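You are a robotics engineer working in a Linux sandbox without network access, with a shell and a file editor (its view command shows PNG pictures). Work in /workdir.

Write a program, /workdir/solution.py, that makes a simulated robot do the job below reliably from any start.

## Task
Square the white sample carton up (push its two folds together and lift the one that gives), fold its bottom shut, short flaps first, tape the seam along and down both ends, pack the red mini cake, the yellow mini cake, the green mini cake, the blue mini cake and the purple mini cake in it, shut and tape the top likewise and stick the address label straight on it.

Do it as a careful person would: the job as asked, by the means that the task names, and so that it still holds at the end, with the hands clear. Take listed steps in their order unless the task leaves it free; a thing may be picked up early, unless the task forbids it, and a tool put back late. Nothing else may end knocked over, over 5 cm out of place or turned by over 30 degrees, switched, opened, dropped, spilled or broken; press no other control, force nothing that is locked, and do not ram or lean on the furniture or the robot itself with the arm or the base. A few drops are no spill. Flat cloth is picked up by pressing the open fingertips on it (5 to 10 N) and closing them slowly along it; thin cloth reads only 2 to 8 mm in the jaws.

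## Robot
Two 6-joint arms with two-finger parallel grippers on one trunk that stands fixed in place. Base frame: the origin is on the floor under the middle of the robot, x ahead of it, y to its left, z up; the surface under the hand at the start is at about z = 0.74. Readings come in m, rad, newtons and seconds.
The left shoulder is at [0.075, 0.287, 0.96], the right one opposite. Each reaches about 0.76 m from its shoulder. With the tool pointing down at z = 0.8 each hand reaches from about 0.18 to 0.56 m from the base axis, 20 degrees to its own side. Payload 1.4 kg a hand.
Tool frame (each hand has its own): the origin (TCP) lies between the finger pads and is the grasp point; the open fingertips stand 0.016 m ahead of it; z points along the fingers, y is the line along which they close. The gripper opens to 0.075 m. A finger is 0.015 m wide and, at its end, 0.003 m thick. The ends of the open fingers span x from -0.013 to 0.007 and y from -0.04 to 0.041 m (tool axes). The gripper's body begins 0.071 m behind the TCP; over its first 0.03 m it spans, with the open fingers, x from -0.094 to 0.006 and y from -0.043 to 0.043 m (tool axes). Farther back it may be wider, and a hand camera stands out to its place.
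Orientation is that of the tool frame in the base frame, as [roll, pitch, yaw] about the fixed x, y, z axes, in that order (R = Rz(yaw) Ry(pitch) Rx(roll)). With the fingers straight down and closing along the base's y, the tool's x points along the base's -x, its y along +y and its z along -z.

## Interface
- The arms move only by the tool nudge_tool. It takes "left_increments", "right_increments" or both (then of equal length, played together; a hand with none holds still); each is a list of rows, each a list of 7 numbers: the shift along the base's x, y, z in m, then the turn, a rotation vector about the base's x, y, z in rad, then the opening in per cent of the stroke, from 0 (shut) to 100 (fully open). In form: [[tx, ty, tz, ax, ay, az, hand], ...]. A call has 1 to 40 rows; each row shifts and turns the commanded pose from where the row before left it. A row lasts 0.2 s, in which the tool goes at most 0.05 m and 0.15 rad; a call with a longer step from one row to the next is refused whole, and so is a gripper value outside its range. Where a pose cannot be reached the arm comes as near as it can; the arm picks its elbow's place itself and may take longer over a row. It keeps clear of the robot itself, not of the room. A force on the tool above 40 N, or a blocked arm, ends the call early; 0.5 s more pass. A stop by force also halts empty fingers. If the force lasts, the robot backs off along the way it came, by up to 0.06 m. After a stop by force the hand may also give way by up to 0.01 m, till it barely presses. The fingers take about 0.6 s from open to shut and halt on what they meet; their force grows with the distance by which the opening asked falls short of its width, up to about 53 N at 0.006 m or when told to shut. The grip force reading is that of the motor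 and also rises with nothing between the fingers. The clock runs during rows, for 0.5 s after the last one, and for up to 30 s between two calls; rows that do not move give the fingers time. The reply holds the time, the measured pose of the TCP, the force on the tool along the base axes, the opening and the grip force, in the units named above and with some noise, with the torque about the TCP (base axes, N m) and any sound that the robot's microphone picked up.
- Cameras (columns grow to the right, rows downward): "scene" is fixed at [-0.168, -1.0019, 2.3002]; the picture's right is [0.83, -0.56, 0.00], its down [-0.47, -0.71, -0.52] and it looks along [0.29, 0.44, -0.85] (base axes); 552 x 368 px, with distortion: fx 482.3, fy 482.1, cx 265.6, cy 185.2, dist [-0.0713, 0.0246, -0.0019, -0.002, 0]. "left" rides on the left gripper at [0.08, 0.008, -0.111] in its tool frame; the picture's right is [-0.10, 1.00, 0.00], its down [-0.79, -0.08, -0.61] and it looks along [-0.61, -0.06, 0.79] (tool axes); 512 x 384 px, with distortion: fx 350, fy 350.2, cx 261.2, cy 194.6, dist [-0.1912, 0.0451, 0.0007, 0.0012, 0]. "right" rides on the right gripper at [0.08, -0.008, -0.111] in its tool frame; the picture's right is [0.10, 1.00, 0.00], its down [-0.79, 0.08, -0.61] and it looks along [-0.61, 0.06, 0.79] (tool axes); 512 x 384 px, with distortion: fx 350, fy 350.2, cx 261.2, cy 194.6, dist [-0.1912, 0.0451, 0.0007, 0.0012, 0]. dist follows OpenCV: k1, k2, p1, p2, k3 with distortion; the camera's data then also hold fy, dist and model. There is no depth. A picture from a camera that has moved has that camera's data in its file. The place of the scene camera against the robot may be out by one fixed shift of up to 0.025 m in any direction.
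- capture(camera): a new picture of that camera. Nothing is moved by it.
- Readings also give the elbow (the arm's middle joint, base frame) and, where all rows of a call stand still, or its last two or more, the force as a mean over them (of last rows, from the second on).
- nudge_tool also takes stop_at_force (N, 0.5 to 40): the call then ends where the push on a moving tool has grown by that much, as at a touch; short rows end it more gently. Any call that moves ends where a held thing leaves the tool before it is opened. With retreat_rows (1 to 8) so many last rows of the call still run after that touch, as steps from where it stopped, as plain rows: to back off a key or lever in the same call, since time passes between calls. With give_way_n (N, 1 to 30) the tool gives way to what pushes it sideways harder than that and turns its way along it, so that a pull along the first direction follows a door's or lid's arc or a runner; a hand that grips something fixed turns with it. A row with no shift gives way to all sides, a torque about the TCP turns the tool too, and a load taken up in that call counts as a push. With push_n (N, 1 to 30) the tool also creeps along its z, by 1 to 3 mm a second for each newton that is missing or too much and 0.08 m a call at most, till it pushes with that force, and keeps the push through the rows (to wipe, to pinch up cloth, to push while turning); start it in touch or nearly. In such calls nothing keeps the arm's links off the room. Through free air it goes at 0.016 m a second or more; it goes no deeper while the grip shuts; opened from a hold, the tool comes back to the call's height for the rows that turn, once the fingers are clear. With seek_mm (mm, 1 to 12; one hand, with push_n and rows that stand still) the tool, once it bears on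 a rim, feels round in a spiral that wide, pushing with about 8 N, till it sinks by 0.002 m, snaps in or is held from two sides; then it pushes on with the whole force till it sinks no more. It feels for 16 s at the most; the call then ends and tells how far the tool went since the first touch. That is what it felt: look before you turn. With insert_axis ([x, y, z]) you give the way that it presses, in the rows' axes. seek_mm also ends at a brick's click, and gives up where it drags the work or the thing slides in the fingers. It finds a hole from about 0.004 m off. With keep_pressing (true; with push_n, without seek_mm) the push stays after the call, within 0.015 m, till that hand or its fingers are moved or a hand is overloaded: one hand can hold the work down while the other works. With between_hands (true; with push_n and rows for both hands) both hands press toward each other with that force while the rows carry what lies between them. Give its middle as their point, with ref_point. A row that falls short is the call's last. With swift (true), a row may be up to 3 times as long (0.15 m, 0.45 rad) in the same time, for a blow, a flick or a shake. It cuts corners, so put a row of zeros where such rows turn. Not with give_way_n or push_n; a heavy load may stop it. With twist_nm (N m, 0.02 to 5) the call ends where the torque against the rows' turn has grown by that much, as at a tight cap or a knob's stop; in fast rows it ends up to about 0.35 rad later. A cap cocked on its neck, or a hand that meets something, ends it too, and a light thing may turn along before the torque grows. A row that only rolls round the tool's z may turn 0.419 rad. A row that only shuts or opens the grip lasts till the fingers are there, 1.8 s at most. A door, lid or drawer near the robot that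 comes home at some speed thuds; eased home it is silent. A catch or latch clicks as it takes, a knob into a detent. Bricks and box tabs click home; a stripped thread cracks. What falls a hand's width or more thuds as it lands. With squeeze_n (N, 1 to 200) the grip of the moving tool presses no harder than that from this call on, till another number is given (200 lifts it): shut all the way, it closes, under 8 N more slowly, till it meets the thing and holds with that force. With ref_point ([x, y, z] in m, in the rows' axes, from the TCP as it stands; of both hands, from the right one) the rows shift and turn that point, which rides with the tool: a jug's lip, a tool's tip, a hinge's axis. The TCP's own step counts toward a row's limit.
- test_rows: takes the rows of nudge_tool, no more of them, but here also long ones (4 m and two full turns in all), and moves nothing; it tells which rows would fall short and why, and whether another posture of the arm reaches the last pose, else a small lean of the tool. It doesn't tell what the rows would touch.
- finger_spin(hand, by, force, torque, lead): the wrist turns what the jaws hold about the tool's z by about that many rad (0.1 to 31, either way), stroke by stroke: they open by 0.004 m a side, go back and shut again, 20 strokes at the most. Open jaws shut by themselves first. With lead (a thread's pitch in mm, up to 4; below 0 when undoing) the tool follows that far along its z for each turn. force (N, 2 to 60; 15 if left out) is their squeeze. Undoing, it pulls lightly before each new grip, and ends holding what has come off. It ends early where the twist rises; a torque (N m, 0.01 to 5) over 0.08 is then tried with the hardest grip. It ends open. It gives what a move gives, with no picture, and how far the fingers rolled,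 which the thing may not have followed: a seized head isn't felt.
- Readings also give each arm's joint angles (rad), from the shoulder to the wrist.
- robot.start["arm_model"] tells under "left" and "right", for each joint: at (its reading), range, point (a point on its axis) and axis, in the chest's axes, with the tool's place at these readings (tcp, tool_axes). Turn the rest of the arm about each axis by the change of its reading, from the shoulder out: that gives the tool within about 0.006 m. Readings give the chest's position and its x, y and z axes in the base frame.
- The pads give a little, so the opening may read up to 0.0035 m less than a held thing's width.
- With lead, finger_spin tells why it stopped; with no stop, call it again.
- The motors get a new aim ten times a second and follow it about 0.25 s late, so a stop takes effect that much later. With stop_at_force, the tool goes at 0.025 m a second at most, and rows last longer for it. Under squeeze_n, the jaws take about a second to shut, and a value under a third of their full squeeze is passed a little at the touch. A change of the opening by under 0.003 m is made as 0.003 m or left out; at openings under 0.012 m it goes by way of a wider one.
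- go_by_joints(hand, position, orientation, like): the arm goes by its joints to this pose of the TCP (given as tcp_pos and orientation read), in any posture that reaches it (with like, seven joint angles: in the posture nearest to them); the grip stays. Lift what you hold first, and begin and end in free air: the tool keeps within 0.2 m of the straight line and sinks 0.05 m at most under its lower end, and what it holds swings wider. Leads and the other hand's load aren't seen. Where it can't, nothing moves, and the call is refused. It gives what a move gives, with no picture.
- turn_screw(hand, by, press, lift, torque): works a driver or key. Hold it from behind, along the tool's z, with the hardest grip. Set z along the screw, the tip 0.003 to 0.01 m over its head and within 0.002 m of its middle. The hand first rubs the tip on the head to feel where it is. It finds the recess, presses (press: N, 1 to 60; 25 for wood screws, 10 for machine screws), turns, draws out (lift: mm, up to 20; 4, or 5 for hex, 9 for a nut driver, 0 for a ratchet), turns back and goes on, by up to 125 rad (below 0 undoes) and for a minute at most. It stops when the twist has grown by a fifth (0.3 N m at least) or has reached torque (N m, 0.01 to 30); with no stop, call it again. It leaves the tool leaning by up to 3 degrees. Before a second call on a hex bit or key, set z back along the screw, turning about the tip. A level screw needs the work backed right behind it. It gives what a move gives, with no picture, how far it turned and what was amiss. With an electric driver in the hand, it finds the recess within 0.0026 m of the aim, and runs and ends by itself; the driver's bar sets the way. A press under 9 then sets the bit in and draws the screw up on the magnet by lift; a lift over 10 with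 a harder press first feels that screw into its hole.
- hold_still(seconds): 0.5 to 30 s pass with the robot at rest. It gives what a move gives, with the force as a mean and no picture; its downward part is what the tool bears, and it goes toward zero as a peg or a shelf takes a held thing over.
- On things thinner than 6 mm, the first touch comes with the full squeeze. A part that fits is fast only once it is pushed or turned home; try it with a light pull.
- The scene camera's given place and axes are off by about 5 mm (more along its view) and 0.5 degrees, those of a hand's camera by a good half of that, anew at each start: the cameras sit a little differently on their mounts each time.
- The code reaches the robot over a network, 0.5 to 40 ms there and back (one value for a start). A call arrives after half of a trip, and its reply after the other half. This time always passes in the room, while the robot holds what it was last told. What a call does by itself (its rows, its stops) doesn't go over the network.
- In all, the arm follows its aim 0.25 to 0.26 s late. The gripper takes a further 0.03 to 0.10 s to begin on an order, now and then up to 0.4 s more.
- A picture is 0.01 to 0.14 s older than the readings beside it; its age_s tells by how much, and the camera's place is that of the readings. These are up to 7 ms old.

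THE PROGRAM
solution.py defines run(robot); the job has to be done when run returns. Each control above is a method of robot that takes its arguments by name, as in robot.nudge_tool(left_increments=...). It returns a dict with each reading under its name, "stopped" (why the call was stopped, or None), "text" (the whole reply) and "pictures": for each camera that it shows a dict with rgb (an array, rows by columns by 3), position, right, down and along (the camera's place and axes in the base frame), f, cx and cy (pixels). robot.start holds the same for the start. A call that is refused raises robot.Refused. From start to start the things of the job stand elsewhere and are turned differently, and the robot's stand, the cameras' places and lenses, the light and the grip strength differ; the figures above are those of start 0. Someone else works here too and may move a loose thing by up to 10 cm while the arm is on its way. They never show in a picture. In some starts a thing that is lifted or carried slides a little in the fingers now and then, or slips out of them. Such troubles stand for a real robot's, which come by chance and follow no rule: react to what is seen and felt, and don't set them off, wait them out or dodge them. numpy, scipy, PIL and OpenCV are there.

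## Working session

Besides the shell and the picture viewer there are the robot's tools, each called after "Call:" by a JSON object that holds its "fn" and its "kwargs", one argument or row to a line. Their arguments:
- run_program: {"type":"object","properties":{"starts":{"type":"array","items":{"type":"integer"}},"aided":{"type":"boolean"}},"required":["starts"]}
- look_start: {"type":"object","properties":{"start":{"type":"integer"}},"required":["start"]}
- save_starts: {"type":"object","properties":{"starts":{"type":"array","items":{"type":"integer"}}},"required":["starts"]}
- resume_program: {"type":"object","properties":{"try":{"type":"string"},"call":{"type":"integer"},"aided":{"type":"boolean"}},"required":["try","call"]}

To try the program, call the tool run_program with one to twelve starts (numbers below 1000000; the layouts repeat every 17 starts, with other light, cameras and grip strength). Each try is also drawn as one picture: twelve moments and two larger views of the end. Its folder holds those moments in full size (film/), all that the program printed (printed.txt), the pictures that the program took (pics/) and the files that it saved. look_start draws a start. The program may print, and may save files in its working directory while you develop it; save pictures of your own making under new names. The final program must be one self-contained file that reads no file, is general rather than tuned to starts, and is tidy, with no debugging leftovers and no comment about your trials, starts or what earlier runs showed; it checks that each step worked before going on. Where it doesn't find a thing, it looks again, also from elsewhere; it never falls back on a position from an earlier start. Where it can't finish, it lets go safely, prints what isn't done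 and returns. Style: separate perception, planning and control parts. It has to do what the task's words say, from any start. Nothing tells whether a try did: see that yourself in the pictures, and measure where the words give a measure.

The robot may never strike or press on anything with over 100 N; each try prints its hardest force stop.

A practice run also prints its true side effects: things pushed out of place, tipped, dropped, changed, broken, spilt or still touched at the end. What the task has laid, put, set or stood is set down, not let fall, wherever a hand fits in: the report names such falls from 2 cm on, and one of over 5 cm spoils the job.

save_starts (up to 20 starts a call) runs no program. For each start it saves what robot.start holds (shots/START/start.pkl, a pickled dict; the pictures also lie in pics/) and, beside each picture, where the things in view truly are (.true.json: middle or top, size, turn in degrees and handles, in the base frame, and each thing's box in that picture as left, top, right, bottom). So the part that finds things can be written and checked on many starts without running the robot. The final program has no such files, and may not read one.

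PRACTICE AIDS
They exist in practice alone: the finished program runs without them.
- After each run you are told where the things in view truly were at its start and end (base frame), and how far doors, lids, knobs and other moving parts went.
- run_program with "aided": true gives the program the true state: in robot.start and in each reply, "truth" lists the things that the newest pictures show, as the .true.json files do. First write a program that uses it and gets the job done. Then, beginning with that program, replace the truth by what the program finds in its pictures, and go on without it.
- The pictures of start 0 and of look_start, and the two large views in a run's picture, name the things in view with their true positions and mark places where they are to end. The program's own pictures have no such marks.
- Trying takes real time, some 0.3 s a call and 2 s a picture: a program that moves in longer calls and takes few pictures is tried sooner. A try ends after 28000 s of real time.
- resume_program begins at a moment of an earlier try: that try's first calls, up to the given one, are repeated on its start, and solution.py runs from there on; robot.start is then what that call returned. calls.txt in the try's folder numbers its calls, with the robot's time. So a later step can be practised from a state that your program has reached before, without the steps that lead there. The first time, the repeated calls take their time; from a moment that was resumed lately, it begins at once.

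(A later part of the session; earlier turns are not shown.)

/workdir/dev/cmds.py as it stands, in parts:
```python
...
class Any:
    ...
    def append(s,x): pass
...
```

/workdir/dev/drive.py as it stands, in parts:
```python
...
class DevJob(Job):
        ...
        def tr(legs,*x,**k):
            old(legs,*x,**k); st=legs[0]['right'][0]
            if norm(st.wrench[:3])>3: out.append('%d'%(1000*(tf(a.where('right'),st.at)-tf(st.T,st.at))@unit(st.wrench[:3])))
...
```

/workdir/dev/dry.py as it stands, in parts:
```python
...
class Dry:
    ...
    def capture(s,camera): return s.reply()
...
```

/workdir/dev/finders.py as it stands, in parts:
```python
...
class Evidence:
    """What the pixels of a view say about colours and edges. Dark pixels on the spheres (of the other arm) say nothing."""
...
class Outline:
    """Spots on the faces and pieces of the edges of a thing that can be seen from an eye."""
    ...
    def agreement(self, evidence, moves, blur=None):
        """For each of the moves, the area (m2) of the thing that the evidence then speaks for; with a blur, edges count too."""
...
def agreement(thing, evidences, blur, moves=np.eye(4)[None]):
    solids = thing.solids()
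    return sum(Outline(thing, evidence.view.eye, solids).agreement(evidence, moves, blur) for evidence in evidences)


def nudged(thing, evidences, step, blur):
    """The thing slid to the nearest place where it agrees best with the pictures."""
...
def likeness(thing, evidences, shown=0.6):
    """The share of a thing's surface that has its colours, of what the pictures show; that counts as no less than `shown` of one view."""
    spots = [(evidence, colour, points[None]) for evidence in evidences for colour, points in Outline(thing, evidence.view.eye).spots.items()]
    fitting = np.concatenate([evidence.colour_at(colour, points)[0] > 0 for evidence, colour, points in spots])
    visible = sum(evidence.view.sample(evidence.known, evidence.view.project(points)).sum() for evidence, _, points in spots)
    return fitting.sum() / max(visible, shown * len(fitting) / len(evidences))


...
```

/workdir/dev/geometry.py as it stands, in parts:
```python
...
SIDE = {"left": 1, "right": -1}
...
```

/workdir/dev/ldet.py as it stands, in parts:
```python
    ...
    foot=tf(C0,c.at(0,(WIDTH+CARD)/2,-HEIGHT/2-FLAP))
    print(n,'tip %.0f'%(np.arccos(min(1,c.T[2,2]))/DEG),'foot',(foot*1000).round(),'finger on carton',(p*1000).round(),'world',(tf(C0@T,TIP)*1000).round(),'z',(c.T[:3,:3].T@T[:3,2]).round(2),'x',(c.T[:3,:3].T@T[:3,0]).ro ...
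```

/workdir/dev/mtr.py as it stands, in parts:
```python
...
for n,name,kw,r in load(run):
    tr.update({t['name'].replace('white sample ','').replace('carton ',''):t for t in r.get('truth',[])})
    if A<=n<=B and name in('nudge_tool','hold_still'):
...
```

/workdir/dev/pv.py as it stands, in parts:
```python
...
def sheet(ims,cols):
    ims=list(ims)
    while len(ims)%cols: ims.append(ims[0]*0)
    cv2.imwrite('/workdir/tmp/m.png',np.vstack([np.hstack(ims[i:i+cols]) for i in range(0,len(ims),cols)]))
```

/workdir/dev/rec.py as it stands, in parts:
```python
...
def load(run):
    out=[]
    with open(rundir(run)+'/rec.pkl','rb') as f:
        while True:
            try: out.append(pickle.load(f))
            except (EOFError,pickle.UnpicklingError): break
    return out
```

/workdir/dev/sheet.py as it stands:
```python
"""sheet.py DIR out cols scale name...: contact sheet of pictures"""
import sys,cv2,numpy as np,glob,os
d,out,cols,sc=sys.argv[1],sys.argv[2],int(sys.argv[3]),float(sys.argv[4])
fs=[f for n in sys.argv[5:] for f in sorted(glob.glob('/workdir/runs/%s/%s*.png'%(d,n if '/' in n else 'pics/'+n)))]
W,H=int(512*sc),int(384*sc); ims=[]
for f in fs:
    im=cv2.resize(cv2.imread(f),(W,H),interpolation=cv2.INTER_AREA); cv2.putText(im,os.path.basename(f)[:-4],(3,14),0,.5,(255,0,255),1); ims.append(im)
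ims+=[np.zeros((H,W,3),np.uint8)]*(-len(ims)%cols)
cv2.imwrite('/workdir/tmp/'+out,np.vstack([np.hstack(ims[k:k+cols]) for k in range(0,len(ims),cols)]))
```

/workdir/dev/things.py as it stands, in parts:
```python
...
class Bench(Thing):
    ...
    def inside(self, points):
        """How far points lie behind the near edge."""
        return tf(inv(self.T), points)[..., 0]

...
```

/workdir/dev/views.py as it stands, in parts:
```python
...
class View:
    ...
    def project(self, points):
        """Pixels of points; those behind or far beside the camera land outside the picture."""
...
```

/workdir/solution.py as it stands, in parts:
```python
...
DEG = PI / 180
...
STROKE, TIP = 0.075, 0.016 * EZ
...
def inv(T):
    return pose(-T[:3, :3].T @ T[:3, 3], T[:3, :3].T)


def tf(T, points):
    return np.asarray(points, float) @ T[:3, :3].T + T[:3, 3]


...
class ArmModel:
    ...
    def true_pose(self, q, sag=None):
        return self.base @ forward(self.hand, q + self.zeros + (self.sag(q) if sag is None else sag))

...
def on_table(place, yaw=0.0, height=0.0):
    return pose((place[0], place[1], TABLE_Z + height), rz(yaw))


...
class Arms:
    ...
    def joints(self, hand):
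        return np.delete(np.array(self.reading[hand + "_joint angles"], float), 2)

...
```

```bash
cd /workdir/dev; sed -n 200,260p things.py; grep -n "^def \|^class " finders.py; sed -n '/^def find_carton/,/^def /p' finders.py; sed -n '/def see_carton/,/def still_there/p' worker.py; sed -n '/def recover/,/^$/p' worker.py
```

```text
    def points(self, count=7):
        """Points on the outlines of the walls and flaps."""
        outline = np.array([(0, y, z) for y in np.linspace(-1, 1, count) for z in (-1, 0, 1)])
        return np.concatenate([tf(block.T, outline * block.half) for block in self.blocks()])


def on_table(place, yaw=0.0, height=0.0):
    return pose((place[0], place[1], TABLE_Z + height), rz(yaw))


def lying(yaw):
    """Axes of a carton that lies on a long wall with its working end toward the robot."""
    return rz(yaw) @ rx(PI / 2)


def lying_carton(place, yaw, shear, flaps=None):
    """A carton on its long wall, the middle of that wall at the place."""
    middle = vec(np.sin(shear) * WIDTH / 2, CARD / 2 + max(0.003, np.cos(shear) * WIDTH / 2), 0)
    return Carton(pose((place[0], place[1], TABLE_Z), lying(yaw)) @ pose(middle), flaps, shear)


def footing(carton):
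    """Place and yaw of the wall on which a carton lies."""
    return carton.at(-np.sin(carton.shear) * WIDTH / 2, 0, 0)[:2], azimuth(carton.T[:3, 0])


def ready_to_pack(site):
    """A carton that stands on its shut bottom with its long flaps spread."""
    return Carton(site @ pose(TOP * EZ, rx(PI))).closed().other_end().folded({key: -25 * DEG for key in LONG_FLAPS})


class Gun(Thing):
    """The tape gun's frame lies in its roller, x from the handle to the roller, y toward the roll and z along the roller."""
    MASS, CENTRE, MIDDLE = 0.42, vec(-0.125, 0.045, 0), vec(-0.1415, 0.0505, 0)
    AXLE, ROLLER, HALF_WIDTH, SIZE, THICKNESS = vec(-0.1045, 0.059, 0), 0.012, 0.029, 0.16, 0.012
    BALLS = np.vstack([balls((0, 0, -0.015), (0, 0, 0.015), 0.015, 2), balls((-0.03, 0.012, 0), (-0.055, 0.015, 0), 0.027, 2),
                       [np.r_[vec(-0.1045, 0.059, 0) + 0.031 * heading(a), 0.029] for a in np.arange(8) * PI / 4],
                       balls((-0.15, 0.005, -0.011), (-0.15, 0.09, -0.011), 0.018, 3), balls((-0.17, 0.032, 0), (-0.283, 0.032, 0), 0.017, 5)])

    @classmethod
    def lying_at(cls, place, yaw):
        return cls(on_table(place, yaw, cls.HALF_WIDTH) @ pose(-cls.MIDDLE))

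    def points(self):
        return tf(self.T, [(x, y, z) for z in (-0.025, 0.025) for x, y in (
            (0.012, 0), (-0.02, 0.04), (-0.06, -0.005), (-0.06, 0.09), (-0.1045, 0.113), (-0.15, 0.095), (-0.15, 0), (-0.22, 0.032), (-0.295, 0.032))])

    def blocks(self):
        return [Block(self.T, (-0.158, -0.05), (0.0, 0.113), (-0.029, 0.029)), Block(self.T, (-0.06, 0.012), (-0.012, 0.04), (-0.029, 0.029)),
                Block(self.T, (-0.295, -0.15), (0.021, 0.043), (-0.029, 0.017))]

    def solids(self):
        axle = self.T @ pose(self.AXLE)
        return [Block(self.T, (-0.293, -0.166), (0.023, 0.043), (-0.016, 0.016), "red"),
                Drum(axle, 0.036, (0.02, 0.0235), "red"), Drum(axle, 0.054, (-0.025, 0.023), "brown")]


class GunNose(Gun):
    """The front of the gun as it shows from below: the tape on its way from the roll to the roller."""
    MIDDLE, SIZE = vec(-0.04, 0.01, 0), 0.065
14:class Palette:
33:class Evidence:
93:class Outline:
128:def slides(about, xs, ys, angles):
137:def around(reach, step):
141:def agreement(thing, evidences, blur, moves=np.eye(4)[None]):
146:def nudged(thing, evidences, step, blur):
157:def rough_places(thing, evidences, reach, turn, count, eye=None, free=None):
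176:def likeness(thing, evidences, shown=0.6):
184:def find(thing, evidences, reach=0.12, turn=35 * DEG, shown=0.6):
193:def find_nose(nose, grip, evidences):
202:def seam_offset(carton, evidences):
208:def reshaped(carton, expected, evidences, reach, turn, step, blur):
224:def find_carton(guesses, evidences):
237:def find_border(evidences, T, reach, turn, half_length, inner, outer):
248:def showing(evidences, point):
252:def has_left(thing, evidence):
259:def edge_fit(thing, evidences):
269:def find_moved(things, evidences):
280:def stays(thing, evidences):
285:def handle_outline(T, evidence):
290:def find_anywhere(thing, evidences, bench, others):
302:def find_things(evidences):
314:def share(colour, evidences, T, x_range, y_range):
322:def holds(carton, colour, evidences):
327:def shows_label(T, evidences):
331:def taped_share(carton, evidences, first, last):
336:def taped_depth(carton, evidences, side):
def find_carton(guesses, evidences):
    """The carton, starting from guesses of its state; the first is the likeliest."""
    results = []
    for guess in guesses:
        found = [nudged(carton, evidences, 0.006, 4) for carton in [guess] + rough_places(guess, evidences, (0.13, 0.13), 35 * DEG, 2)]
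        carton = max(found, key=lambda carton: agreement(carton, evidences, 4))
        for reach, turn, step, blur in ((48, 8, 0.004, 3), (32, 4, 0.002, 2), (4, 2, 0.001, 1.3)):
            carton = reshaped(carton, guess, evidences, reach * DEG, turn * DEG, step, blur)
        results.append(carton)
    return max(results, key=lambda carton: agreement(carton, evidences, 1.3) + 0.005 * (carton is results[0])
               + 0.05 * carton.shut * taped_share(carton, evidences, -0.115, 0.115))


def find_border(evidences, T, reach, turn, half_length, inner, outer):
    def see_carton(self, *guesses, hands=tuple(SIDE)):
        """Measure the carton anew, and note loose things that have moved. The given hands are free to move for a good view."""
        guesses, self.guesses = guesses or self.guesses or [self.carton], []
        for _ in range(3):
            self.things["carton"] = guesses[0]
            with contextlib.suppress(Cramped):
                self.view_from(hands, guesses[0].middle)
            self.look(SIDE, lambda points: np.abs(self.things["bench"].inside(points) - 0.25) < 0.25)
            self.things["carton"] = find_carton(guesses, self.seen)
            if likeness(self.carton, self.seen) < 0.6:
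                self.look_for("carton", guesses[0])
            elif norm(self.carton.middle - guesses[0].middle) < 0.05:
                break
            guesses = [self.carton]
        self.note_moved()
        return self.carton

    # ---- small motions -------------------------------------------------------------
    def park(self, *hands):
        away = [hand for hand in hands if np.abs(self.arms.posture(hand) - PARK[hand]).max() > 0.02]
        self.arms.travel({hand: PARK[hand] for hand in away})

    def move(self, paths, **options):
        stop = self.arms.follow(paths, **options)
        confirm(not stop, "an arm was stopped: %s" % stop)

    def go(self, hand, *path, **options):
        self.move({hand: path}, **options)

    def arrive(self, hand, T, **options):
        self.go(hand, T, **options)
        self.arms.settle({hand: T})

    def pinch(self, paths):
        """Hands come by the first pose of their paths to the second, and take a flap there."""
        arms, poses = self.arms, {hand: path[1] for hand, path in paths.items()}
        arms.travel({hand: path[0] for hand, path in paths.items()}, PINCH_OPENING)
        self.move({hand: [T] for hand, T in poses.items()}, speed=0.08)
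        arms.settle(poses, 0.003, 2)
        self.move({hand: [Step(arms.aimed(hand), opening=0)] for hand in poses}, rest=3)
        for hand in poses:
            confirm(0.0012 < arms.width(hand) < 0.009, "the %s hand has missed the flap" % hand)

    def withdraw(self, hand):
        """Open a hand and draw it back from whatever it touches."""
        arms, here = self.arms, self.arms.where(hand)
        arms.go(hand, here)
        arms.let_go(hand, min(STROKE, max(PINCH_OPENING, arms.width(hand) + 0.01)))
        for T in (raised(drawn_back(here, 0.04), 0.015), raised(drawn_back(here, 0.05), 0.08)):
            if arms.merits(hand, T, without=("carton",), alone=False) > 0:
                arms.go(hand, T)

    def recover(self):
        """After a trouble: stop pressing, put back what the hands still hold, draw them away and look at the carton."""
        arms = self.arms
        arms.follow({hand: [arms.where(hand)] for hand in self.loads or SIDE})
        for hand in list(self.loads):
            if arms.width(hand) < self.loads[hand][1].THICKNESS:
                del self.loads[hand]
            elif self.loads[hand][0] in COLOURS:
                arms.go(hand, raised(arms.where(hand), max(0, TABLE_Z + 0.24 - arms.where(hand)[2, 3])))
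        for hand in sorted(SIDE, key=lambda hand: hand not in self.loads):
            with contextlib.suppress(Failure):
                self.put_down(hand) if hand in self.loads else self.withdraw(hand)
        self.park(*(set(SIDE) - set(self.loads)))
        for hand in list(self.loads):
            self.put_down(hand)
        for hand in SIDE:
            arms.grip(hand, STROKE, 1, squeeze_n=200)
        if "carton" in self.things:
            self.see_carton(self.carton, *self.guesses)

    # ---- loose things --------------------------------------------------------------
    def lift(self, hand, name, grip, height, speed):
        """Raise the named thing, on which the hand has just closed."""
        thing = self.things.pop(name)
        self.loads[hand] = name, thing, grip
        self.arms.take(hand, carried(inv(grip), thing.BALLS), thing.MASS, tf(inv(grip), thing.CENTRE))
        self.go(hand, raised(thing.T @ grip, height), speed=speed)

    def put_down(self, hand, T=None):
        """Set what the hand holds on the table, with the tool at T or else where it was taken."""
        arms, (name, thing, grip) = self.arms, self.loads[hand]
        T = thing.T @ grip if T is None else T
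        arms.travel({hand: raised(T, 0.05)}, speed=0.14, turn=0.5)
        self.go(hand, raised(T, 0.015), speed=0.08)
        arms.settle({hand: raised(T, 0.015)}, 0.004, 1)
        self.go(hand, Step(raised(arms.aimed(hand), -0.016), -5 * thing.MASS * EZ, tf(inv(grip), thing.CENTRE)), speed=0.04)
        del self.loads[hand]
        self.things[name] = thing.moved_to(T @ inv(grip))
        arms.let_go(hand, min(STROKE, arms.width(hand) + 0.028))
        self.go(hand, raised(T, 0.06))
        arms.grip(hand, STROKE, 1, squeeze_n=200)

    def pick_cake(self, hand, name, tilt):
        """Take a cake with the given tilt of the tool."""
        arms, grips = self.arms, cake_grips([CAKE_TILTS[tilt]], CAKE_YAWS)
        for _ in range(3):
            cake = self.things[name]
            swing = np.abs(arms.model[hand].rough_joints(cake.T @ grips) - arms.posture(hand)).max(1)
            grip = best(grips, cake_merits(arms, hand, name, cake.T)[tilt], "take the %s cake" % name, 0.15, -0.005 * swing)
            arms.travel({hand: raised(cake.T @ grip, 0.06)}, CAKE_OPENING)
            if self.still_there(name, hand, 0.015) and not self.note_moved():
                break
        T = self.things[name].T @ grip
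        self.go(hand, raised(T, 0.04), raised(T, 0.002), speed=0.08)
        arms.settle({hand: T}, tries=1)
        confirm(arms.where(hand)[2, 3] < T[2, 3] + 0.012, "something is in the way beside the %s cake" % name)
        arms.settle({hand: T}, tries=2)
        arms.grip(hand, 0, 8, squeeze_n=3)
        confirm(0.044 < arms.width(hand) < 0.06, "the %s cake is not in the hand" % name)
        self.lift(hand, name, grip, 0.07, 0.1)

    def move_cake(self, name, zone, tilts=None):
        """Set a cake on a free spot clear of the zone's points."""
        hand, tilt, there = plan_cake_move(self.arms, name, zone, tilts)
        self.park(OTHER[hand])
        self.pick_cake(hand, name, tilt)
        self.put_down(hand, there)

    def check_seat(self, before, after, grip):
        """The taping grip has to be exact: compare the handle's outlines before and after the lift."""
        confirm(grip is not TAPING_GRIP or (before != after).sum() <= 0.3 * before.sum(), "the tape gun has slid in the fingers")

    def take_gun(self, grip):
        def handle():
            return handle_outline(arms.where("right") @ inv(grip), *self.look(["right"]))

        arms = self.arms
        for _ in range(3):
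            gun = self.see("gun", "right", 0.36)
            require(gun_merits(arms, gun, grip[None])[0], "take the tape gun")
            arms.travel({"right": raised(gun.T @ grip, 0.07)}, STROKE)
            if stays(gun, self.look(["right"])):
                break
        self.go("right", Step(raised(gun.T @ grip, 0.05), opening=0.05), gun.T @ grip, speed=0.08)
        arms.settle({"right": gun.T @ grip})
        arms.grip("right", 0, 5)
        confirm(0.017 < arms.width("right") < 0.031, "the tape gun is not in the hand")
        self.gun_home, before = self.gun_home or gun, handle()
        self.lift("right", "gun", grip, 0.05, 0.05)
        self.check_seat(before, handle(), grip)

    def move_gun(self, places, liking, taping=False):
        """Carry the gun to the best liked of the places that have room."""
        grip, place = plan_gun_move(self.arms, self.things["gun"], places, liking, taping)
        self.take_gun(grip)
        self.put_down("right", place.T @ grip)

    def stage_gun(self):
        """Lay the gun so that the hand can take it for taping."""
        gun = self.known("gun")
        if gun_merits(self.arms, gun, TAPING_GRIP[None])[0] < 0.03:
            places = gun_places((22, 28, 34, 40))
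            self.move_gun(places, [-separation(place, self.gun_home or gun) for place in places], True)

    def return_gun(self):
        """Lay the gun back where it was first taken."""
        home = self.gun_home
        if home and separation(self.known("gun"), home) > 0.02:
            nearer = unit((arm_base("right") - home.middle) * vec(1, 1, 0))
            self.move_gun([home.moved_to(shifted(home.T, shift * nearer)) for shift in (0, 0.012, 0.024)], (0, -1, -2))
            confirm(separation(self.see("gun", "right", 0.36), home) < 0.05, "the tape gun is not back in its place")

    def clear(self, zone):
        """Move the cakes and the gun away from the zone's points, and fetch cakes that the carton would hem in."""
        arms = self.arms
        pushed = [name for name in COLOURS if self.known(name) and clearance(arms, self.carton.points(19), [name]) < 0.003]
        for name in pushed:
            self.see(name, "left", 0.36)
        for name in COLOURS:
            if clearance(arms, zone, [name]) < 0.012 or hemmed_in(arms, name):
                self.move_cake(name, zone)
        gun = self.known("gun")
        if clearance(arms, zone, ["gun"]) < 0.012:
            places = [place for place in gun_places((0, 12, 24, 30, 36)) if min(block.distance(zone).min() for block in place.blocks()) > 0.02]
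            self.move_gun(places, [0.2 * (gun_merits(arms, place, TAPING_GRIP[None])[0] > 0.06) - separation(place, gun) for place in places])
    def recover(self):
        """After a trouble: stop pressing, put back what the hands still hold, draw them away and look at the carton."""
        arms = self.arms
        arms.follow({hand: [arms.where(hand)] for hand in self.loads or SIDE})
        for hand in list(self.loads):
            if arms.width(hand) < self.loads[hand][1].THICKNESS:
                del self.loads[hand]
            elif self.loads[hand][0] in COLOURS:
                arms.go(hand, raised(arms.where(hand), max(0, TABLE_Z + 0.24 - arms.where(hand)[2, 3])))
        for hand in sorted(SIDE, key=lambda hand: hand not in self.loads):
            with contextlib.suppress(Failure):
                self.put_down(hand) if hand in self.loads else self.withdraw(hand)
        self.park(*(set(SIDE) - set(self.loads)))
        for hand in list(self.loads):
            self.put_down(hand)
        for hand in SIDE:
            arms.grip(hand, STROKE, 1, squeeze_n=200)
        if "carton" in self.things:
            self.see_carton(self.carton, *self.guesses)
```

```bash
cd /workdir/dev; cat sv.py; sed -n 1,235p finders.py; sed -n '/def view_from/,/def see_carton/p' worker.py
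```

```text
"""sv.py scale cols FILEGLOB[:idx,...] ...: montage of the views in see_ pickles"""
import sys,glob,pickle,cv2,numpy as np
from job import *
ims=[]; sc=float(sys.argv[1]); cols=int(sys.argv[2])
for a in sys.argv[3:]:
    g,_,idx=a.partition(':')
    for f in sorted(glob.glob('/workdir/runs/'+g)):
        d=pickle.load(open(f,'rb'))
        for i in (map(int,idx.split(',')) if idx else range(len(d['views']))):
            im=np.zeros((384,552,3),np.uint8); r=d['views'][i].rgb[:384,:552,::-1]; im[:r.shape[0],:r.shape[1]]=r
            im=cv2.resize(im,None,fx=sc,fy=sc,interpolation=cv2.INTER_AREA if sc<1 else cv2.INTER_CUBIC); cv2.putText(im,f.split('/')[-2][4:]+' '+f.split('/')[-1][4:-4],(3,12),0,0.4,(0,255,255),1); ims.append(im)
while len(ims)%cols: ims.append(np.zeros_like(ims[0]))
cv2.imwrite('/workdir/tmp/m.png',np.vstack([np.hstack(ims[i:i+cols]) for i in range(0,len(ims),cols)]))
from views import *


# =====================================================================================
# Perception: finding the things
# =====================================================================================
HUES = {"red": (0, 14, 0.5), "brown": (30, 9, 0.56), "yellow": (47, 9, 0.56), "green": (100, 32, 0.3),
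        "blue": (225, 18, 0.52), "purple": (302, 26, 0.33), "wood": (35, 14, 0.18), "tape": (32, 11, 0.38)}
WOOD = vec(0.96, 0.85, 0.72)
SOUGHT = {"gun": Gun.lying_at((0, 0), 0), "carton": lying_carton((0, 0), -PI / 2, FLAT), "feeder": Feeder(on_table((0, 0), 0, Feeder.HEIGHT)),
          **{colour: Cake(on_table((0, 0)), colour) for colour in COLOURS}}


class Palette:
    """What white looks like to a hand's camera, by the wood and the white card on the table, and which pixels the open gripper covers."""

    def __init__(self, views):
        grid = plane_grid(on_table((0, 0)), (0.3, 0.7), (-0.8, 0.4), 0.01)
        rgb = np.concatenate([view.sample(view.rgb, view.project(grid)).reshape(-1, 3) for view in views]) + 1.0
        rgb = rgb[rgb[:, 0] > 100]
        hues = rgb / rgb[:, 1:2]

        def like(colour, within=0.04):
            return np.linalg.norm(hues / colour * colour[1] - 1, axis=1) < within

        wood = max(rgb[::len(rgb) // 150], key=lambda wood: like(wood).sum() + like(wood / WOOD).sum())
        self.white = np.median(rgb[like(wood, 0.08)], 0) / WOOD
        value = np.sort([(view.rgb / self.white).max(2) for view in views], 0)
        dark = cv2.morphologyEx(((value[-2] < 0.5) & (value[-4] < 0.4)).astype(np.uint8), cv2.MORPH_CLOSE, np.ones((15, 15)))
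        self.gripper = cv2.dilate(dark, np.ones((9, 9))) > 0


class Evidence:
    """What the pixels of a view say about colours and edges. Dark pixels on the spheres (of the other arm) say nothing."""

    def __init__(self, view, palette, spheres=None, on_wood=None):
        self.view, self.maps = view, {}
        self.rgb = cv2.GaussianBlur((view.rgb / palette.white).astype(np.float32), (0, 0), 0.7)
        height, width = self.rgb.shape[:2]
        pixels = np.mgrid[1.5:height:4, 1.5:width:4][::-1].transpose(1, 2, 0)
        rays = view.rays(pixels.reshape(-1, 2))
        rays /= np.linalg.norm(rays, axis=1)[:, None]

        def as_image(values):
            return cv2.resize(values.reshape(pixels.shape[:2]).astype(np.float32), (width, height))

        hidden = palette.gripper
        if spheres is not None:
            centres, radii = spheres[0][0] - view.eye, spheres[1] + 0.008
            behind = (rays @ centres.T > np.sqrt(np.maximum((centres ** 2).sum(1) - radii ** 2, 0))).any(1)
            hidden = hidden | (cv2.dilate(as_image(behind) * (self.rgb.max(2) < 0.5), np.ones((9, 9))) > 0)
        self.known = np.pad(~hidden[3:-3, 3:-3], 3).astype(np.float32)
        ground = view.eye + rays * ((TABLE_Z - view.eye[2]) / np.minimum(rays[:, 2:], -1e-6))
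        self.on_wood = 1.0 if on_wood is None else as_image(on_wood(ground))

    def colour(self, name):
        """An image that is 1 where the view speaks for this colour and -1 where it speaks against it."""
        if name not in self.maps:
            hue, saturation, value = cv2.split(cv2.cvtColor(self.rgb, cv2.COLOR_RGB2HSV))
            if name == "white":
                pale = saturation < 0.18
                verdict = np.where(pale, 0.15 + 0.85 * self.on_wood, np.minimum(self.colour("brown"), 0)) * (value > 0.28)
            elif name == "black":
                verdict = np.where((value < 0.45) & (saturation * value < 0.15), 1, -1)
            else:
                middle, spread, least = HUES[name]
                verdict = np.where((np.abs(wrap(hue - middle, 360)) < spread) & (saturation > least) & (saturation * value > 0.07), 1, -1)
            self.maps[name] = (verdict * self.known).astype(np.float32)
        return self.maps[name]

    def shades(self, blur):
        """Brightness, warmth and greenness, blurred."""
        if blur not in self.maps:
            mixture = np.array([[0.3, 0.4, 0.3], [1.5, 0, -1.5], [-0.75, 1.5, -0.75]], np.float32)
            self.maps[blur] = cv2.GaussianBlur(cv2.transform(np.log(self.rgb + 0.08), mixture), (0, 0), blur)
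        return self.maps[blur]

    def colour_at(self, name, points):
        """The verdicts on a colour at points given by (row, column, xyz)."""
        return self.view.sample(self.colour(name), self.view.project(points))

    def edges_at(self, pieces, blur):
        """How clearly pieces of edge, given by (row, column, end, xyz), show; below 0 where they do not."""
        ends = self.view.project(pieces).astype(np.float32)
        first, along = ends[:, :, 0], ends[:, :, 1] - ends[:, :, 0]
        across = along[..., ::-1] * np.float32([1, -1]) * (blur / (np.linalg.norm(along, axis=-1, keepdims=True) + 1e-6))
        spots = [first + part * along for part in (0.15, 0.5, 0.85)]
        steps = np.array([self.view.sample(self.shades(blur), uv + across) - self.view.sample(self.shades(blur), uv - across) for uv in spots])
        contrast = np.maximum(np.linalg.norm(steps.mean(0), axis=-1) - 0.7 * np.sqrt(steps.var(0).sum(-1)), 0)
        return (contrast / (contrast + 0.12) - 0.2) * self.view.sample(self.known, spots[0]) * self.view.sample(self.known, spots[2])


class Outline:
    """Spots on the faces and pieces of the edges of a thing that can be seen from an eye."""
    EDGE_WIDTH = 0.04

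    def __init__(self, thing, eye, solids=None, count=26):
        solids = solids or thing.solids()
        step = 2 * thing.SIZE / count
        screen = pose(thing.middle, frame(thing.middle - eye, x=(0.31, 0.53, 0.17)))
        rays = plane_grid(screen, (-thing.SIZE, thing.SIZE), (-thing.SIZE, thing.SIZE), step).reshape(-1, 3) - eye
        pieces = np.concatenate([solid.edges() for solid in solids])
        reach = np.array([solid.hit(eye, np.r_[rays, pieces.mean(1) - eye]) for solid in solids])
        nearest, colours = reach.min(0), np.array([solid.colour for solid in solids])[reach[:, :len(rays)].argmin(0)]
        self.pieces, nearest = pieces[nearest[len(rays):] > 0.998], nearest[:len(rays)]
        self.spots = {colour: eye + rays[chosen] * nearest[chosen, None] for colour in set(colours)
                      for chosen in [(colours == colour) & np.isfinite(nearest)] if chosen.any()}
        self.area = step ** 2
        ends = (self.pieces - eye) @ screen[:3, :3]
        ends = ends[..., :2] / ends[..., 2:]
        length = np.linalg.norm(ends[:, 1] - ends[:, 0], axis=1) + 1e-9
        along, offset = (ends[:, 1] - ends[:, 0]) / length[:, None], ends.mean(1)[:, None] - ends.mean(1)
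        overlap = ((along @ along.T) ** 8 * np.exp(-((offset * along[:, ::-1] * (1, -1)).sum(2) / 0.012) ** 2)
                   * np.maximum(1 - np.abs((offset * along).sum(2)) / length, 0))
        self.edge_areas = self.EDGE_WIDTH * np.minimum(length * norm(thing.middle - eye), 0.04) / np.maximum(overlap.sum(1), 1)

    def agreement(self, evidence, moves, blur=None):
        """For each of the moves, the area (m2) of the thing that the evidence then speaks for; with a blur, edges count too."""
        def after(points):
            return (points.reshape(-1, 3) @ moves[:, :3, :3].transpose(0, 2, 1) + moves[:, None, :3, 3]).reshape(len(moves), *points.shape)

        total = self.area * sum(evidence.colour_at(colour, after(spots)).sum(1) for colour, spots in self.spots.items())
        if blur and len(self.pieces):
            total = total + evidence.edges_at(after(self.pieces), blur) @ self.edge_areas
        return total


def slides(about, xs, ys, angles):
    """All moves along the table by these shifts and turns."""
    x, y, angle = (values.ravel() for values in np.meshgrid(xs, ys, angles))
    moves = np.tile(np.eye(4), (len(x), 1, 1))
    moves[:, :3, :3] = turns(2, angle)
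    moves[:, :3, 3] = about - moves[:, :3, :3] @ about + np.c_[x, y, 0 * x]
    return moves


def around(reach, step):
    return np.arange(-round(reach / step), round(reach / step) + 1) * step


def agreement(thing, evidences, blur, moves=np.eye(4)[None]):
    solids = thing.solids()
    return sum(Outline(thing, evidence.view.eye, solids).agreement(evidence, moves, blur) for evidence in evidences)


def nudged(thing, evidences, step, blur):
    """The thing slid to the nearest place where it agrees best with the pictures."""
    for _ in range(3):
        steps = around(2 * step, step)
        moves = slides(thing.middle, steps, steps, steps / (0.6 * thing.SIZE) if thing.TURN else [0])
        last, thing = thing, thing.moved_to(moves[agreement(thing, evidences, blur, moves).argmax()] @ thing.T)
        if separation(last, thing) < 1.9 * step:
            break
    return thing


def rough_places(thing, evidences, reach, turn, count, eye=None, free=None):
    """The likeliest distinct places of a thing, by colours alone, within a reach (x, y) and a turn of where it is thought to be."""
    step = 0.008 + 0.04 * thing.SIZE
    moves = slides(thing.middle, around(reach[0], step), around(reach[1], step), around(turn, step / (0.6 * thing.SIZE)))
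    if free:
        moves = moves[free((moves @ np.r_[thing.middle, 1])[:, :3])]
    scores = np.zeros(len(moves))
    for evidence in evidences:
        outline = Outline(thing, evidence.view.eye if eye is None else eye, count=18)
        shown = np.flatnonzero(evidence.view.shows(evidence.view.project((moves @ np.r_[thing.middle, 1])[:, :3]), -80))
        for chosen in np.array_split(shown, len(shown) // 2000 + 1) if len(shown) else ():
            scores[chosen] += outline.agreement(evidence, moves[chosen])
    marks, places = np.concatenate([moves @ np.r_[thing.middle + 0.5 * thing.SIZE * side * EX, 1] for side in (-1, 1)], 1), []
    for _ in range(count):
        places.append(thing.moved_to(moves[scores.argmax()] @ thing.T))
        scores[np.linalg.norm(marks - marks[scores.argmax()], axis=1) < 3 * step] = -9
    return places


def likeness(thing, evidences, shown=0.6):
    """The share of a thing's surface that has its colours, of what the pictures show; that counts as no less than `shown` of one view."""
    spots = [(evidence, colour, points[None]) for evidence in evidences for colour, points in Outline(thing, evidence.view.eye).spots.items()]
    fitting = np.concatenate([evidence.colour_at(colour, points)[0] > 0 for evidence, colour, points in spots])
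    visible = sum(evidence.view.sample(evidence.known, evidence.view.project(points)).sum() for evidence, _, points in spots)
    return fitting.sum() / max(visible, shown * len(fitting) / len(evidences))


def find(thing, evidences, reach=0.12, turn=35 * DEG, shown=0.6):
    """A rigid thing near where it is thought to be, or None."""
    found = rough_places(thing, evidences, (reach, reach), min(turn, thing.TURN), 2)
    for step, blur in ((0.004, 3), (0.001, 1.2)):
        found = [nudged(thing, evidences, step, blur) for thing in found]
    thing = max(found, key=lambda thing: agreement(thing, evidences, 1.2))
    return thing if likeness(thing, evidences, shown) > 0.6 else None


def find_nose(nose, grip, evidences):
    """The nose of the gun in the hand, or None. Between the fingers the gun may lean about their closing line, and slide."""
    for reach, step, blur in ((0.03, 0.003, 3), (0.004, 0.001, 1.2)):
        plane = nose.T @ pose(grip[:3, 3], rx(PI / 2))
        moves = plane @ slides(vec(0, 0, 0), around(reach, step), [0], around(reach, step) / grip[0, 3]) @ inv(plane)
        nose = nose.moved_to(moves[agreement(nose, evidences, blur, moves).argmax()] @ nose.T)
    return nose if likeness(nose, evidences, 0.3) > 0.6 else None


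def seam_offset(carton, evidences):
    """How far to the side of its known place the right end of the seam shows, which is the camera's own error."""
    seen = nudged(nudged(carton, evidences, 0.002, 2), evidences, 0.001, 1.3)
    return np.clip(tf(inv(carton.T), seen.at(END, 0, 0))[1], -0.006, 0.006) * carton.T[:3, 1]


def reshaped(carton, expected, evidences, reach, turn, step, blur):
    """The carton with the shear and the flap angles, within a reach of its own, that agree best with the pictures."""
    def worth(variant):
        surprise = sum(abs(variant.flaps[key] - expected.flaps[key]) for key in variant.flaps) + abs(variant.shear - expected.shear)
        return agreement(variant, evidences, blur) - 0.002 * surprise

    if carton.shut:
        return nudged(carton.closed(), evidences, step, blur)
    shears = np.unique(np.minimum(carton.shear + around(reach / 2.5, turn / 1.5), FLAT))
    carton = max((nudged(carton.sheared(shear), evidences, step, blur) for shear in shears), key=worth)
    for key in () if carton.shear > 60 * DEG else LONG_FLAPS + SHORT_FLAPS:
        angles = np.unique(np.clip(carton.flaps[key] + around(reach, turn), -60 * DEG, (80 if key in LONG_FLAPS else 104) * DEG))
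        carton = max((carton.folded({key: angle}) for angle in angles), key=worth)
    return nudged(carton, evidences, step, blur)


def find_carton(guesses, evidences):
    """The carton, starting from guesses of its state; the first is the likeliest."""
    results = []
    for guess in guesses:
        found = [nudged(carton, evidences, 0.006, 4) for carton in [guess] + rough_places(guess, evidences, (0.13, 0.13), 35 * DEG, 2)]
        carton = max(found, key=lambda carton: agreement(carton, evidences, 4))
        for reach, turn, step, blur in ((48, 8, 0.004, 3), (32, 4, 0.002, 2), (4, 2, 0.001, 1.3)):
            carton = reshaped(carton, guess, evidences, reach * DEG, turn * DEG, step, blur)
        results.append(carton)
    return max(results, key=lambda carton: agreement(carton, evidences, 1.3) + 0.005 * (carton is results[0])
               + 0.05 * carton.shut * taped_share(carton, evidences, -0.115, 0.115))

    def view_from(self, hands, target, distance=0.42, sight=None):
        """Bring the hands' cameras to where they see the target."""
        def viewpoints(hands):
            poses = {}
            for hand in hands:
                poses[hand] = plan_view(self.arms, hand, target, SIGHT[hand] if sight is None else sight, distance, poses.get(OTHER[hand]))
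            return poses

        try:
            self.arms.travel(viewpoints(hands), STROKE)
        except Failure:
            for hand in hands:
                self.arms.travel(viewpoints([hand]), STROKE)

    def look_for(self, name, thing):
        """Search the whole table for a thing, from more and more places."""
        evidences, others = [], [other for key, other in self.things.items() if key not in (name, "table")]
        for hand, x, y in LOOKOUTS:
            with contextlib.suppress(Failure):
                self.park(OTHER[hand])
                self.view_from([hand], vec(x, y, TABLE_Z), 0.5, vec(x - 0.2, 0, -0.7))
                evidences += self.look([hand])
                found = find_anywhere(thing, evidences, self.things["bench"], others)
                if found:
                    self.things[name] = found
                    return found
        raise Failure("the %s is not to be found" % (name + " cake" * (name in COLOURS)))

    def known(self, name):
        """A thing as it was last seen; one that has been lost is looked for."""
        return self.things.get(name) or self.look_for(name, SOUGHT[name])

    def note_moved(self):
        """Take note of the loose things that the last look shows in new places. Returns whether there are any."""
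        moved_things = find_moved({name: self.things[name] for name in ("gun", *COLOURS) if name in self.things}, self.seen)
        self.things.update(moved_things)
        return bool(moved_things)

    def still_there(self, name, hand, tolerance, **options):
        """Measure a thing anew from where the hand is. One that does not show is no longer known."""
        expected = self.things.pop(name)
        found = find(expected, self.look([hand]), **options)
        confirm(found, "the %s is gone from its place" % (name + " cake" * (name in COLOURS)))
        self.things[name] = found
        return separation(found, expected) < tolerance

    def see(self, name, hand, distance):
        """Take a close look at a thing, and another if it has moved."""
        for _ in range(3):
            self.view_from([hand], self.known(name).middle, distance)
            if self.still_there(name, hand, 0.04):
                break
        return self.things[name]

    def see_carton(self, *guesses, hands=tuple(SIDE)):
```

```bash
cd /workdir/dev; sed -n '/^def plan_view/,/^def /p' plans.py search.py; sed -n '/^def roomiest/,/^def /p' search.py; sed -n '/^def plan_drag/,/^def /p' plans.py; sed -n 1,36p job.py; grep -n "SIDE_SPOTS\|TOP_SPOTS" *.py | grep -v "^x\|drive"
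```

```text
def plan_view(arms, hand, target, direction, distance=0.42, beside=None):
    """A pose from which the hand's camera looks at the target, as nearly as can be along the direction, and past the other hand
    where it is or at the pose beside."""
    sight = unit(vec(-0.47, -0.046 * SIDE[hand], 0.88))
    attitudes = ATTITUDES[ATTITUDES @ sight @ unit(direction) > 0.6]
    poses = np.concatenate([poses_at([target], attitudes, EYE + reach * sight)[0] for reach in (distance, distance - 0.07)])
    other, radii = arms.spheres(OTHER[hand], arms.aimed(OTHER[hand]) if beside is None else beside)
    merits = kept_apart(arms, hand, poses, arms.merits(hand, poses, STROKE, alone=False, ends=0), STROKE, (other, radii + 0.02)) - 0.1
    eyes = poses[:, :3, 3] + poses[:, :3, :3] @ EYE
    line = eyes[:, None] + np.linspace(0.1, 0.7, 7)[:, None] * (target - eyes)[:, None]
    hidden = np.clip(0.05 - gaps_between((line, np.zeros(7)), (other, radii)), 0, 0.1)
    swing = np.abs(arms.model[hand].rough_joints(poses) - arms.posture(hand)).max(1)
    liking = 0.4 * poses[:, :3, :3] @ sight @ unit(direction) - 0.025 * swing - 2 * hidden + 0.3 * np.linalg.norm(eyes - target, axis=1)
    return best(poses, merits, "look", 0.2, np.where(merits > 0, liking, -9))


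def plan_drag(arms, carton, goal, spots):
def roomiest(merits, step=1):
    """Merits by (waypoint, manner, setting): one manner, and a setting at each waypoint that changes by little.
    Returns the manner, the settings and their least merit."""
    cost = np.exp(-np.clip(merits, -0.5, 0.5) / 0.06)
    settings = np.arange(merits.shape[2])
    change = np.abs(settings[:, None] - settings)
    change = np.where(change > step, 1e9, 0.003 * change ** 2)
    total, came_from = cost[0], []
    for row in cost[1:]:
        options = total[:, None, :] + change
        came_from.append(options.argmin(2))
        total = options.min(2) + row
    manner, setting = np.unravel_index(total.argmin(), total.shape)
    chosen = [setting]
    for back in came_from[::-1]:
        chosen.insert(0, back[manner, chosen[0]])
    return manner, chosen, float(merits[np.arange(len(chosen)), manner, chosen].min())


def best_pair(arms, poses, merits, opening, count=40):
def plan_drag(arms, carton, goal, spots):
    """Closed fingertips on spots of the carton's upper side, and their paths as they take it to the goal."""
    cartons = [carton.moved_to(between(carton.T, goal, part)) for part in np.linspace(0, 1, 4)]
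    poses = {hand: poses_at([c.at(*spot) for c in cartons], STEEP) for hand, spot in spots.items()}
    merits = {hand: [np.minimum(arms.merits(hand, row, 0, ("carton", "table"), c.blocks(), ends=4), -0.62 - STEEP[:, 2, 2])
                     for row, c in zip(poses[hand], cartons)] for hand in spots}
    if len(spots) == 2:
        return smoothest_pair(arms, poses, merits, 0)
    path, merit = smoothest(poses["right"], merits["right"])
    return {"right": path}, merit


def clearance(arms, points, names):
from worker import *


# =====================================================================================
# Control: the steps of the job
# =====================================================================================
TOP_SPOTS = {"left": (-0.092, 0, TOP + 0.002), "right": (0.092, 0, TOP + 0.002)}
SIDE_SPOTS = {"left": (-0.1, WIDTH / 2 + CARD, 0), "right": (0.1, WIDTH / 2 + CARD, 0)}
STOP_FORCE, TAPED_DEPTH = 6, 0.028


class Job(Worker):
    """Each step begins from the state that was last seen, so that it can be taken up again after a trouble."""

    def __init__(self, robot):
        super().__init__(robot)
        self.retry = 0

    # ---- the carton's place and shape ----------------------------------------------
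    def still_in_place(self, evidences):
        """A quick check by a view that shows only a part of the carton."""
        confirm(edge_fit(self.carton, evidences) > 0.11 - 0.03 * self.retry, "the carton has been moved")

    def drag(self, goal, spots, force=4):
        """Slide the carton to a pose with fingertips that press on it. They aim beyond it, and farther if they stay short."""
        def pushing(hand, T, beyond):
            return Step(shifted(T, beyond * ways[hand]), force * (0.33 * ways[hand] - EZ))

        arms, carton = self.arms, self.carton
        for span in (1, 0.7):
            paths, merit = plan_drag(arms, carton, goal, {hand: vec(span, 1, 1) * spot for hand, spot in spots.items()})
            if merit > 0.03:
                break
        if merit < 0:
            goal = between(carton.T, goal, 0.6)
            paths, merit = plan_drag(arms, carton, goal, {"right": np.mean(list(spots.values()), 0)})
job.py:7:TOP_SPOTS = {"left": (-0.092, 0, TOP + 0.002), "right": (0.092, 0, TOP + 0.002)}
job.py:8:SIDE_SPOTS = {"left": (-0.1, WIDTH / 2 + CARD, 0), "right": (0.1, WIDTH / 2 + CARD, 0)}
job.py:160:        self.drag_to_site(functools.partial(plan_rising_site, foot=foot), SIDE_SPOTS)
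job.py:177:        self.drag_to_site(plan_turning_site, TOP_SPOTS)
job.py:192:            self.drag_to_site(functools.partial(plan_rising_site, foot=HEIGHT / 2 + FLAP), SIDE_SPOTS)
job.py:285:                self.drag(raised(site, self.carton.T[2, 3] - TABLE_Z), TOP_SPOTS)
job.py:436:        self.drag_to_site(plan_labelling_site, TOP_SPOTS, 6)
```

```bash
cd /workdir/dev; cat > x7.py <<'E'
from drive import *
def evid(d,ck):
    pal=ck['job']['palette'] if 'palette' in ck['job'] else ck['job']['palettes']
    bench=d['things']['bench']
    return [Evidence(v,pal[h],d['arms'][1-i],lambda p: np.abs(bench.inside(p)-.25)<.25) for i,(h,v) in enumerate(zip(SIDE,d['views']))]
def draw(c,v,im,col):
    for a,b in v.project(Outline(c,v.eye).pieces): cv2.line(im,tuple(np.clip(a,-999,999).astype(int)),tuple(np.clip(b,-999,999).astype(int)),col,1)
if __name__=='__main__':
    D='/workdir/runs/099_start391/'; ck=pickle.load(open(D+'ck_108_upend.pkl','rb')); print(ck['job'].keys()); ims=[]
    for n in (108,116,148):
        d=pickle.load(open(D+'see_%03d_carton.pkl'%n,'rb')); ev=evid(d,ck); c=d['things']['carton']; t=d['true']
        t2=nudged(nudged(t,ev,.002,2),ev,.001,1.3)
        print(n,'found',[round(float(agreement(c,ev,b)[0]),4) for b in (4,3,2,1.3)],'true',[round(float(agreement(t2,ev,b)[0]),4) for b in (4,3,2,1.3)],likeness(c,ev),likeness(t2,ev))
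        for v in d['views']:
            im=v.rgb[:,:,::-1].copy(); draw(c,v,im,(0,0,255)); draw(t2,v,im,(0,200,0)); ims.append(im)
    cv2.imwrite('/workdir/tmp/m.png',np.vstack([np.hstack(ims[0::2]),np.hstack(ims[1::2])]))
E
./py x7.py; sed -n '/def look(/,/def view_from/p' worker.py | head -30; grep -n "^SIGHT" *.py
```

```text
dict_keys(['palettes', 'guesses', 'loads', 'gun_home', 'retry', 'stage'])
108 found [0.1903, 0.1908, 0.1892, 0.1842] true [0.1909, 0.1912, 0.1901, 0.1844] 0.9954686220686451 0.9695510977001832
116 found [0.1617, 0.1589, 0.1525, 0.146] true [0.1885, 0.1892, 0.1878, 0.1826] 0.9674418604651163 1.00393037619315
148 found [0.1506, 0.148, 0.1444, 0.1386] true [0.1934, 0.1943, 0.1932, 0.187] 0.9090618816551443 0.976368447525532
    def look(self, hands, on_wood=None):
        self.arms.rest()
        self.seen = [Evidence(self.arms.look(hand), self.palettes[hand], self.arms.body(OTHER[hand]), on_wood) for hand in hands]
        return self.seen

    def view_from(self, hands, target, distance=0.42, sight=None):
worker.py:14:SIGHT = {"left": unit(vec(0.25, -0.6, -0.75)), "right": unit(vec(0.4, 0.3, -0.85))}
```

View /workdir/tmp/m.png

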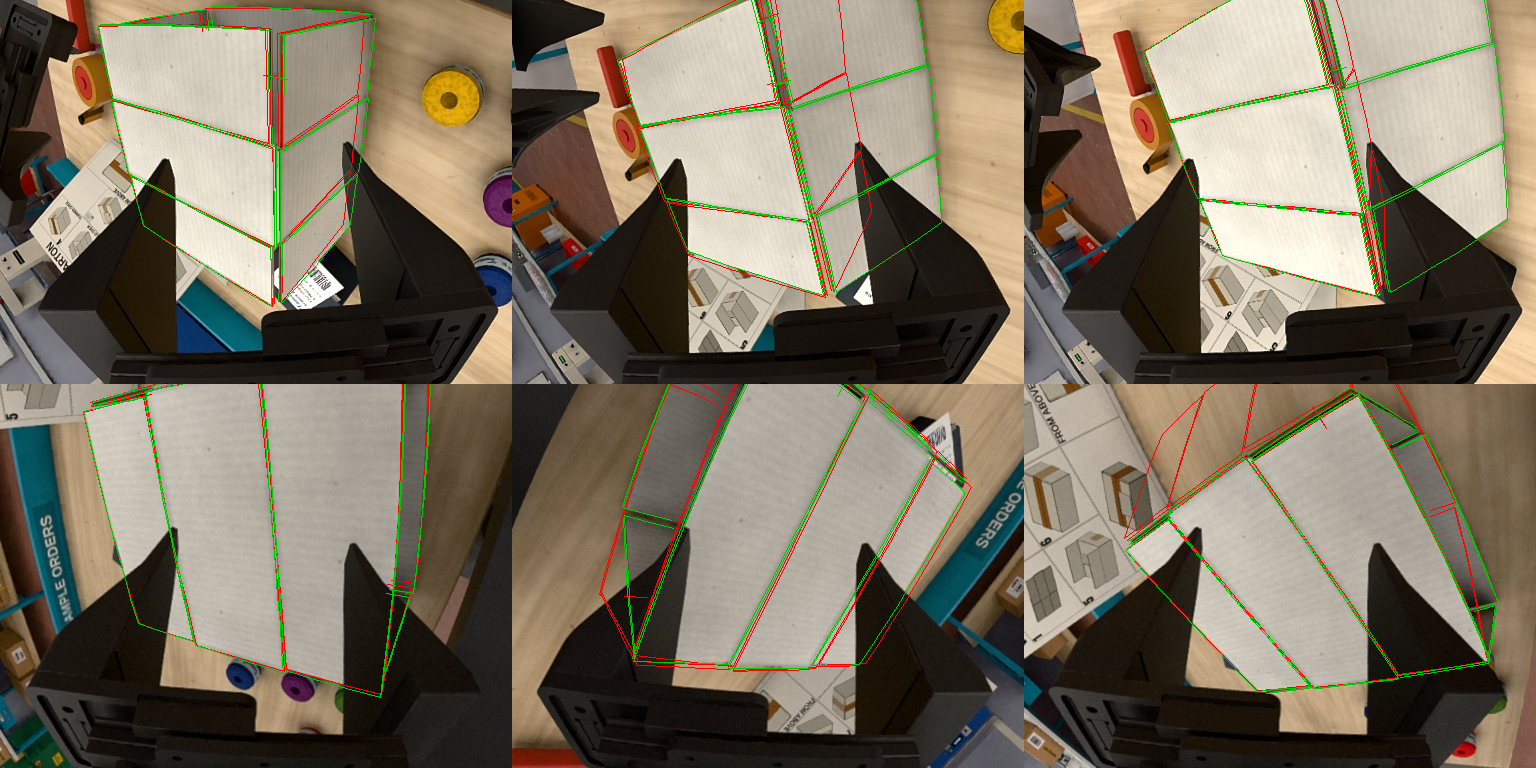

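```bash
cd /workdir/dev
cat > peek.py <<'E'
from drive import *
def run(robot,ck='/workdir/runs/099_start391/ck_051_upend.pkl'):
    M=pickle.load(open(ck,'rb'))['arms']['model']; tr={}
    for cam in ('left','right','scene'):
        r=robot.capture(camera=cam); tr.update({t['name'].replace('white sample ','').replace('carton ',''):t for t in r.get('truth',[])})
    c=tr['carton']; F=inv(on_table(c['centre'],c['yaw']*DEG)); r=robot.start
    for h in SIDE:
        T=F@M[h].true_pose(np.delete(r[h+'_joint angles'],2)); print(h,tf(T,TIP)*1000,'z',T[:3,2],'F',(F[:3,:3]@r[h+'_contact_force']).round())
    print(c['centre'],c['yaw'],{k:t['now'] for k,t in tr.items() if 'wall' in k})
E
printf "import sys\nsys.path.insert(0,'/workdir/dev')\nimport peek\ndef run(robot): peek.run(robot)\n" > ../solution.py
```

```text
(no output)
```

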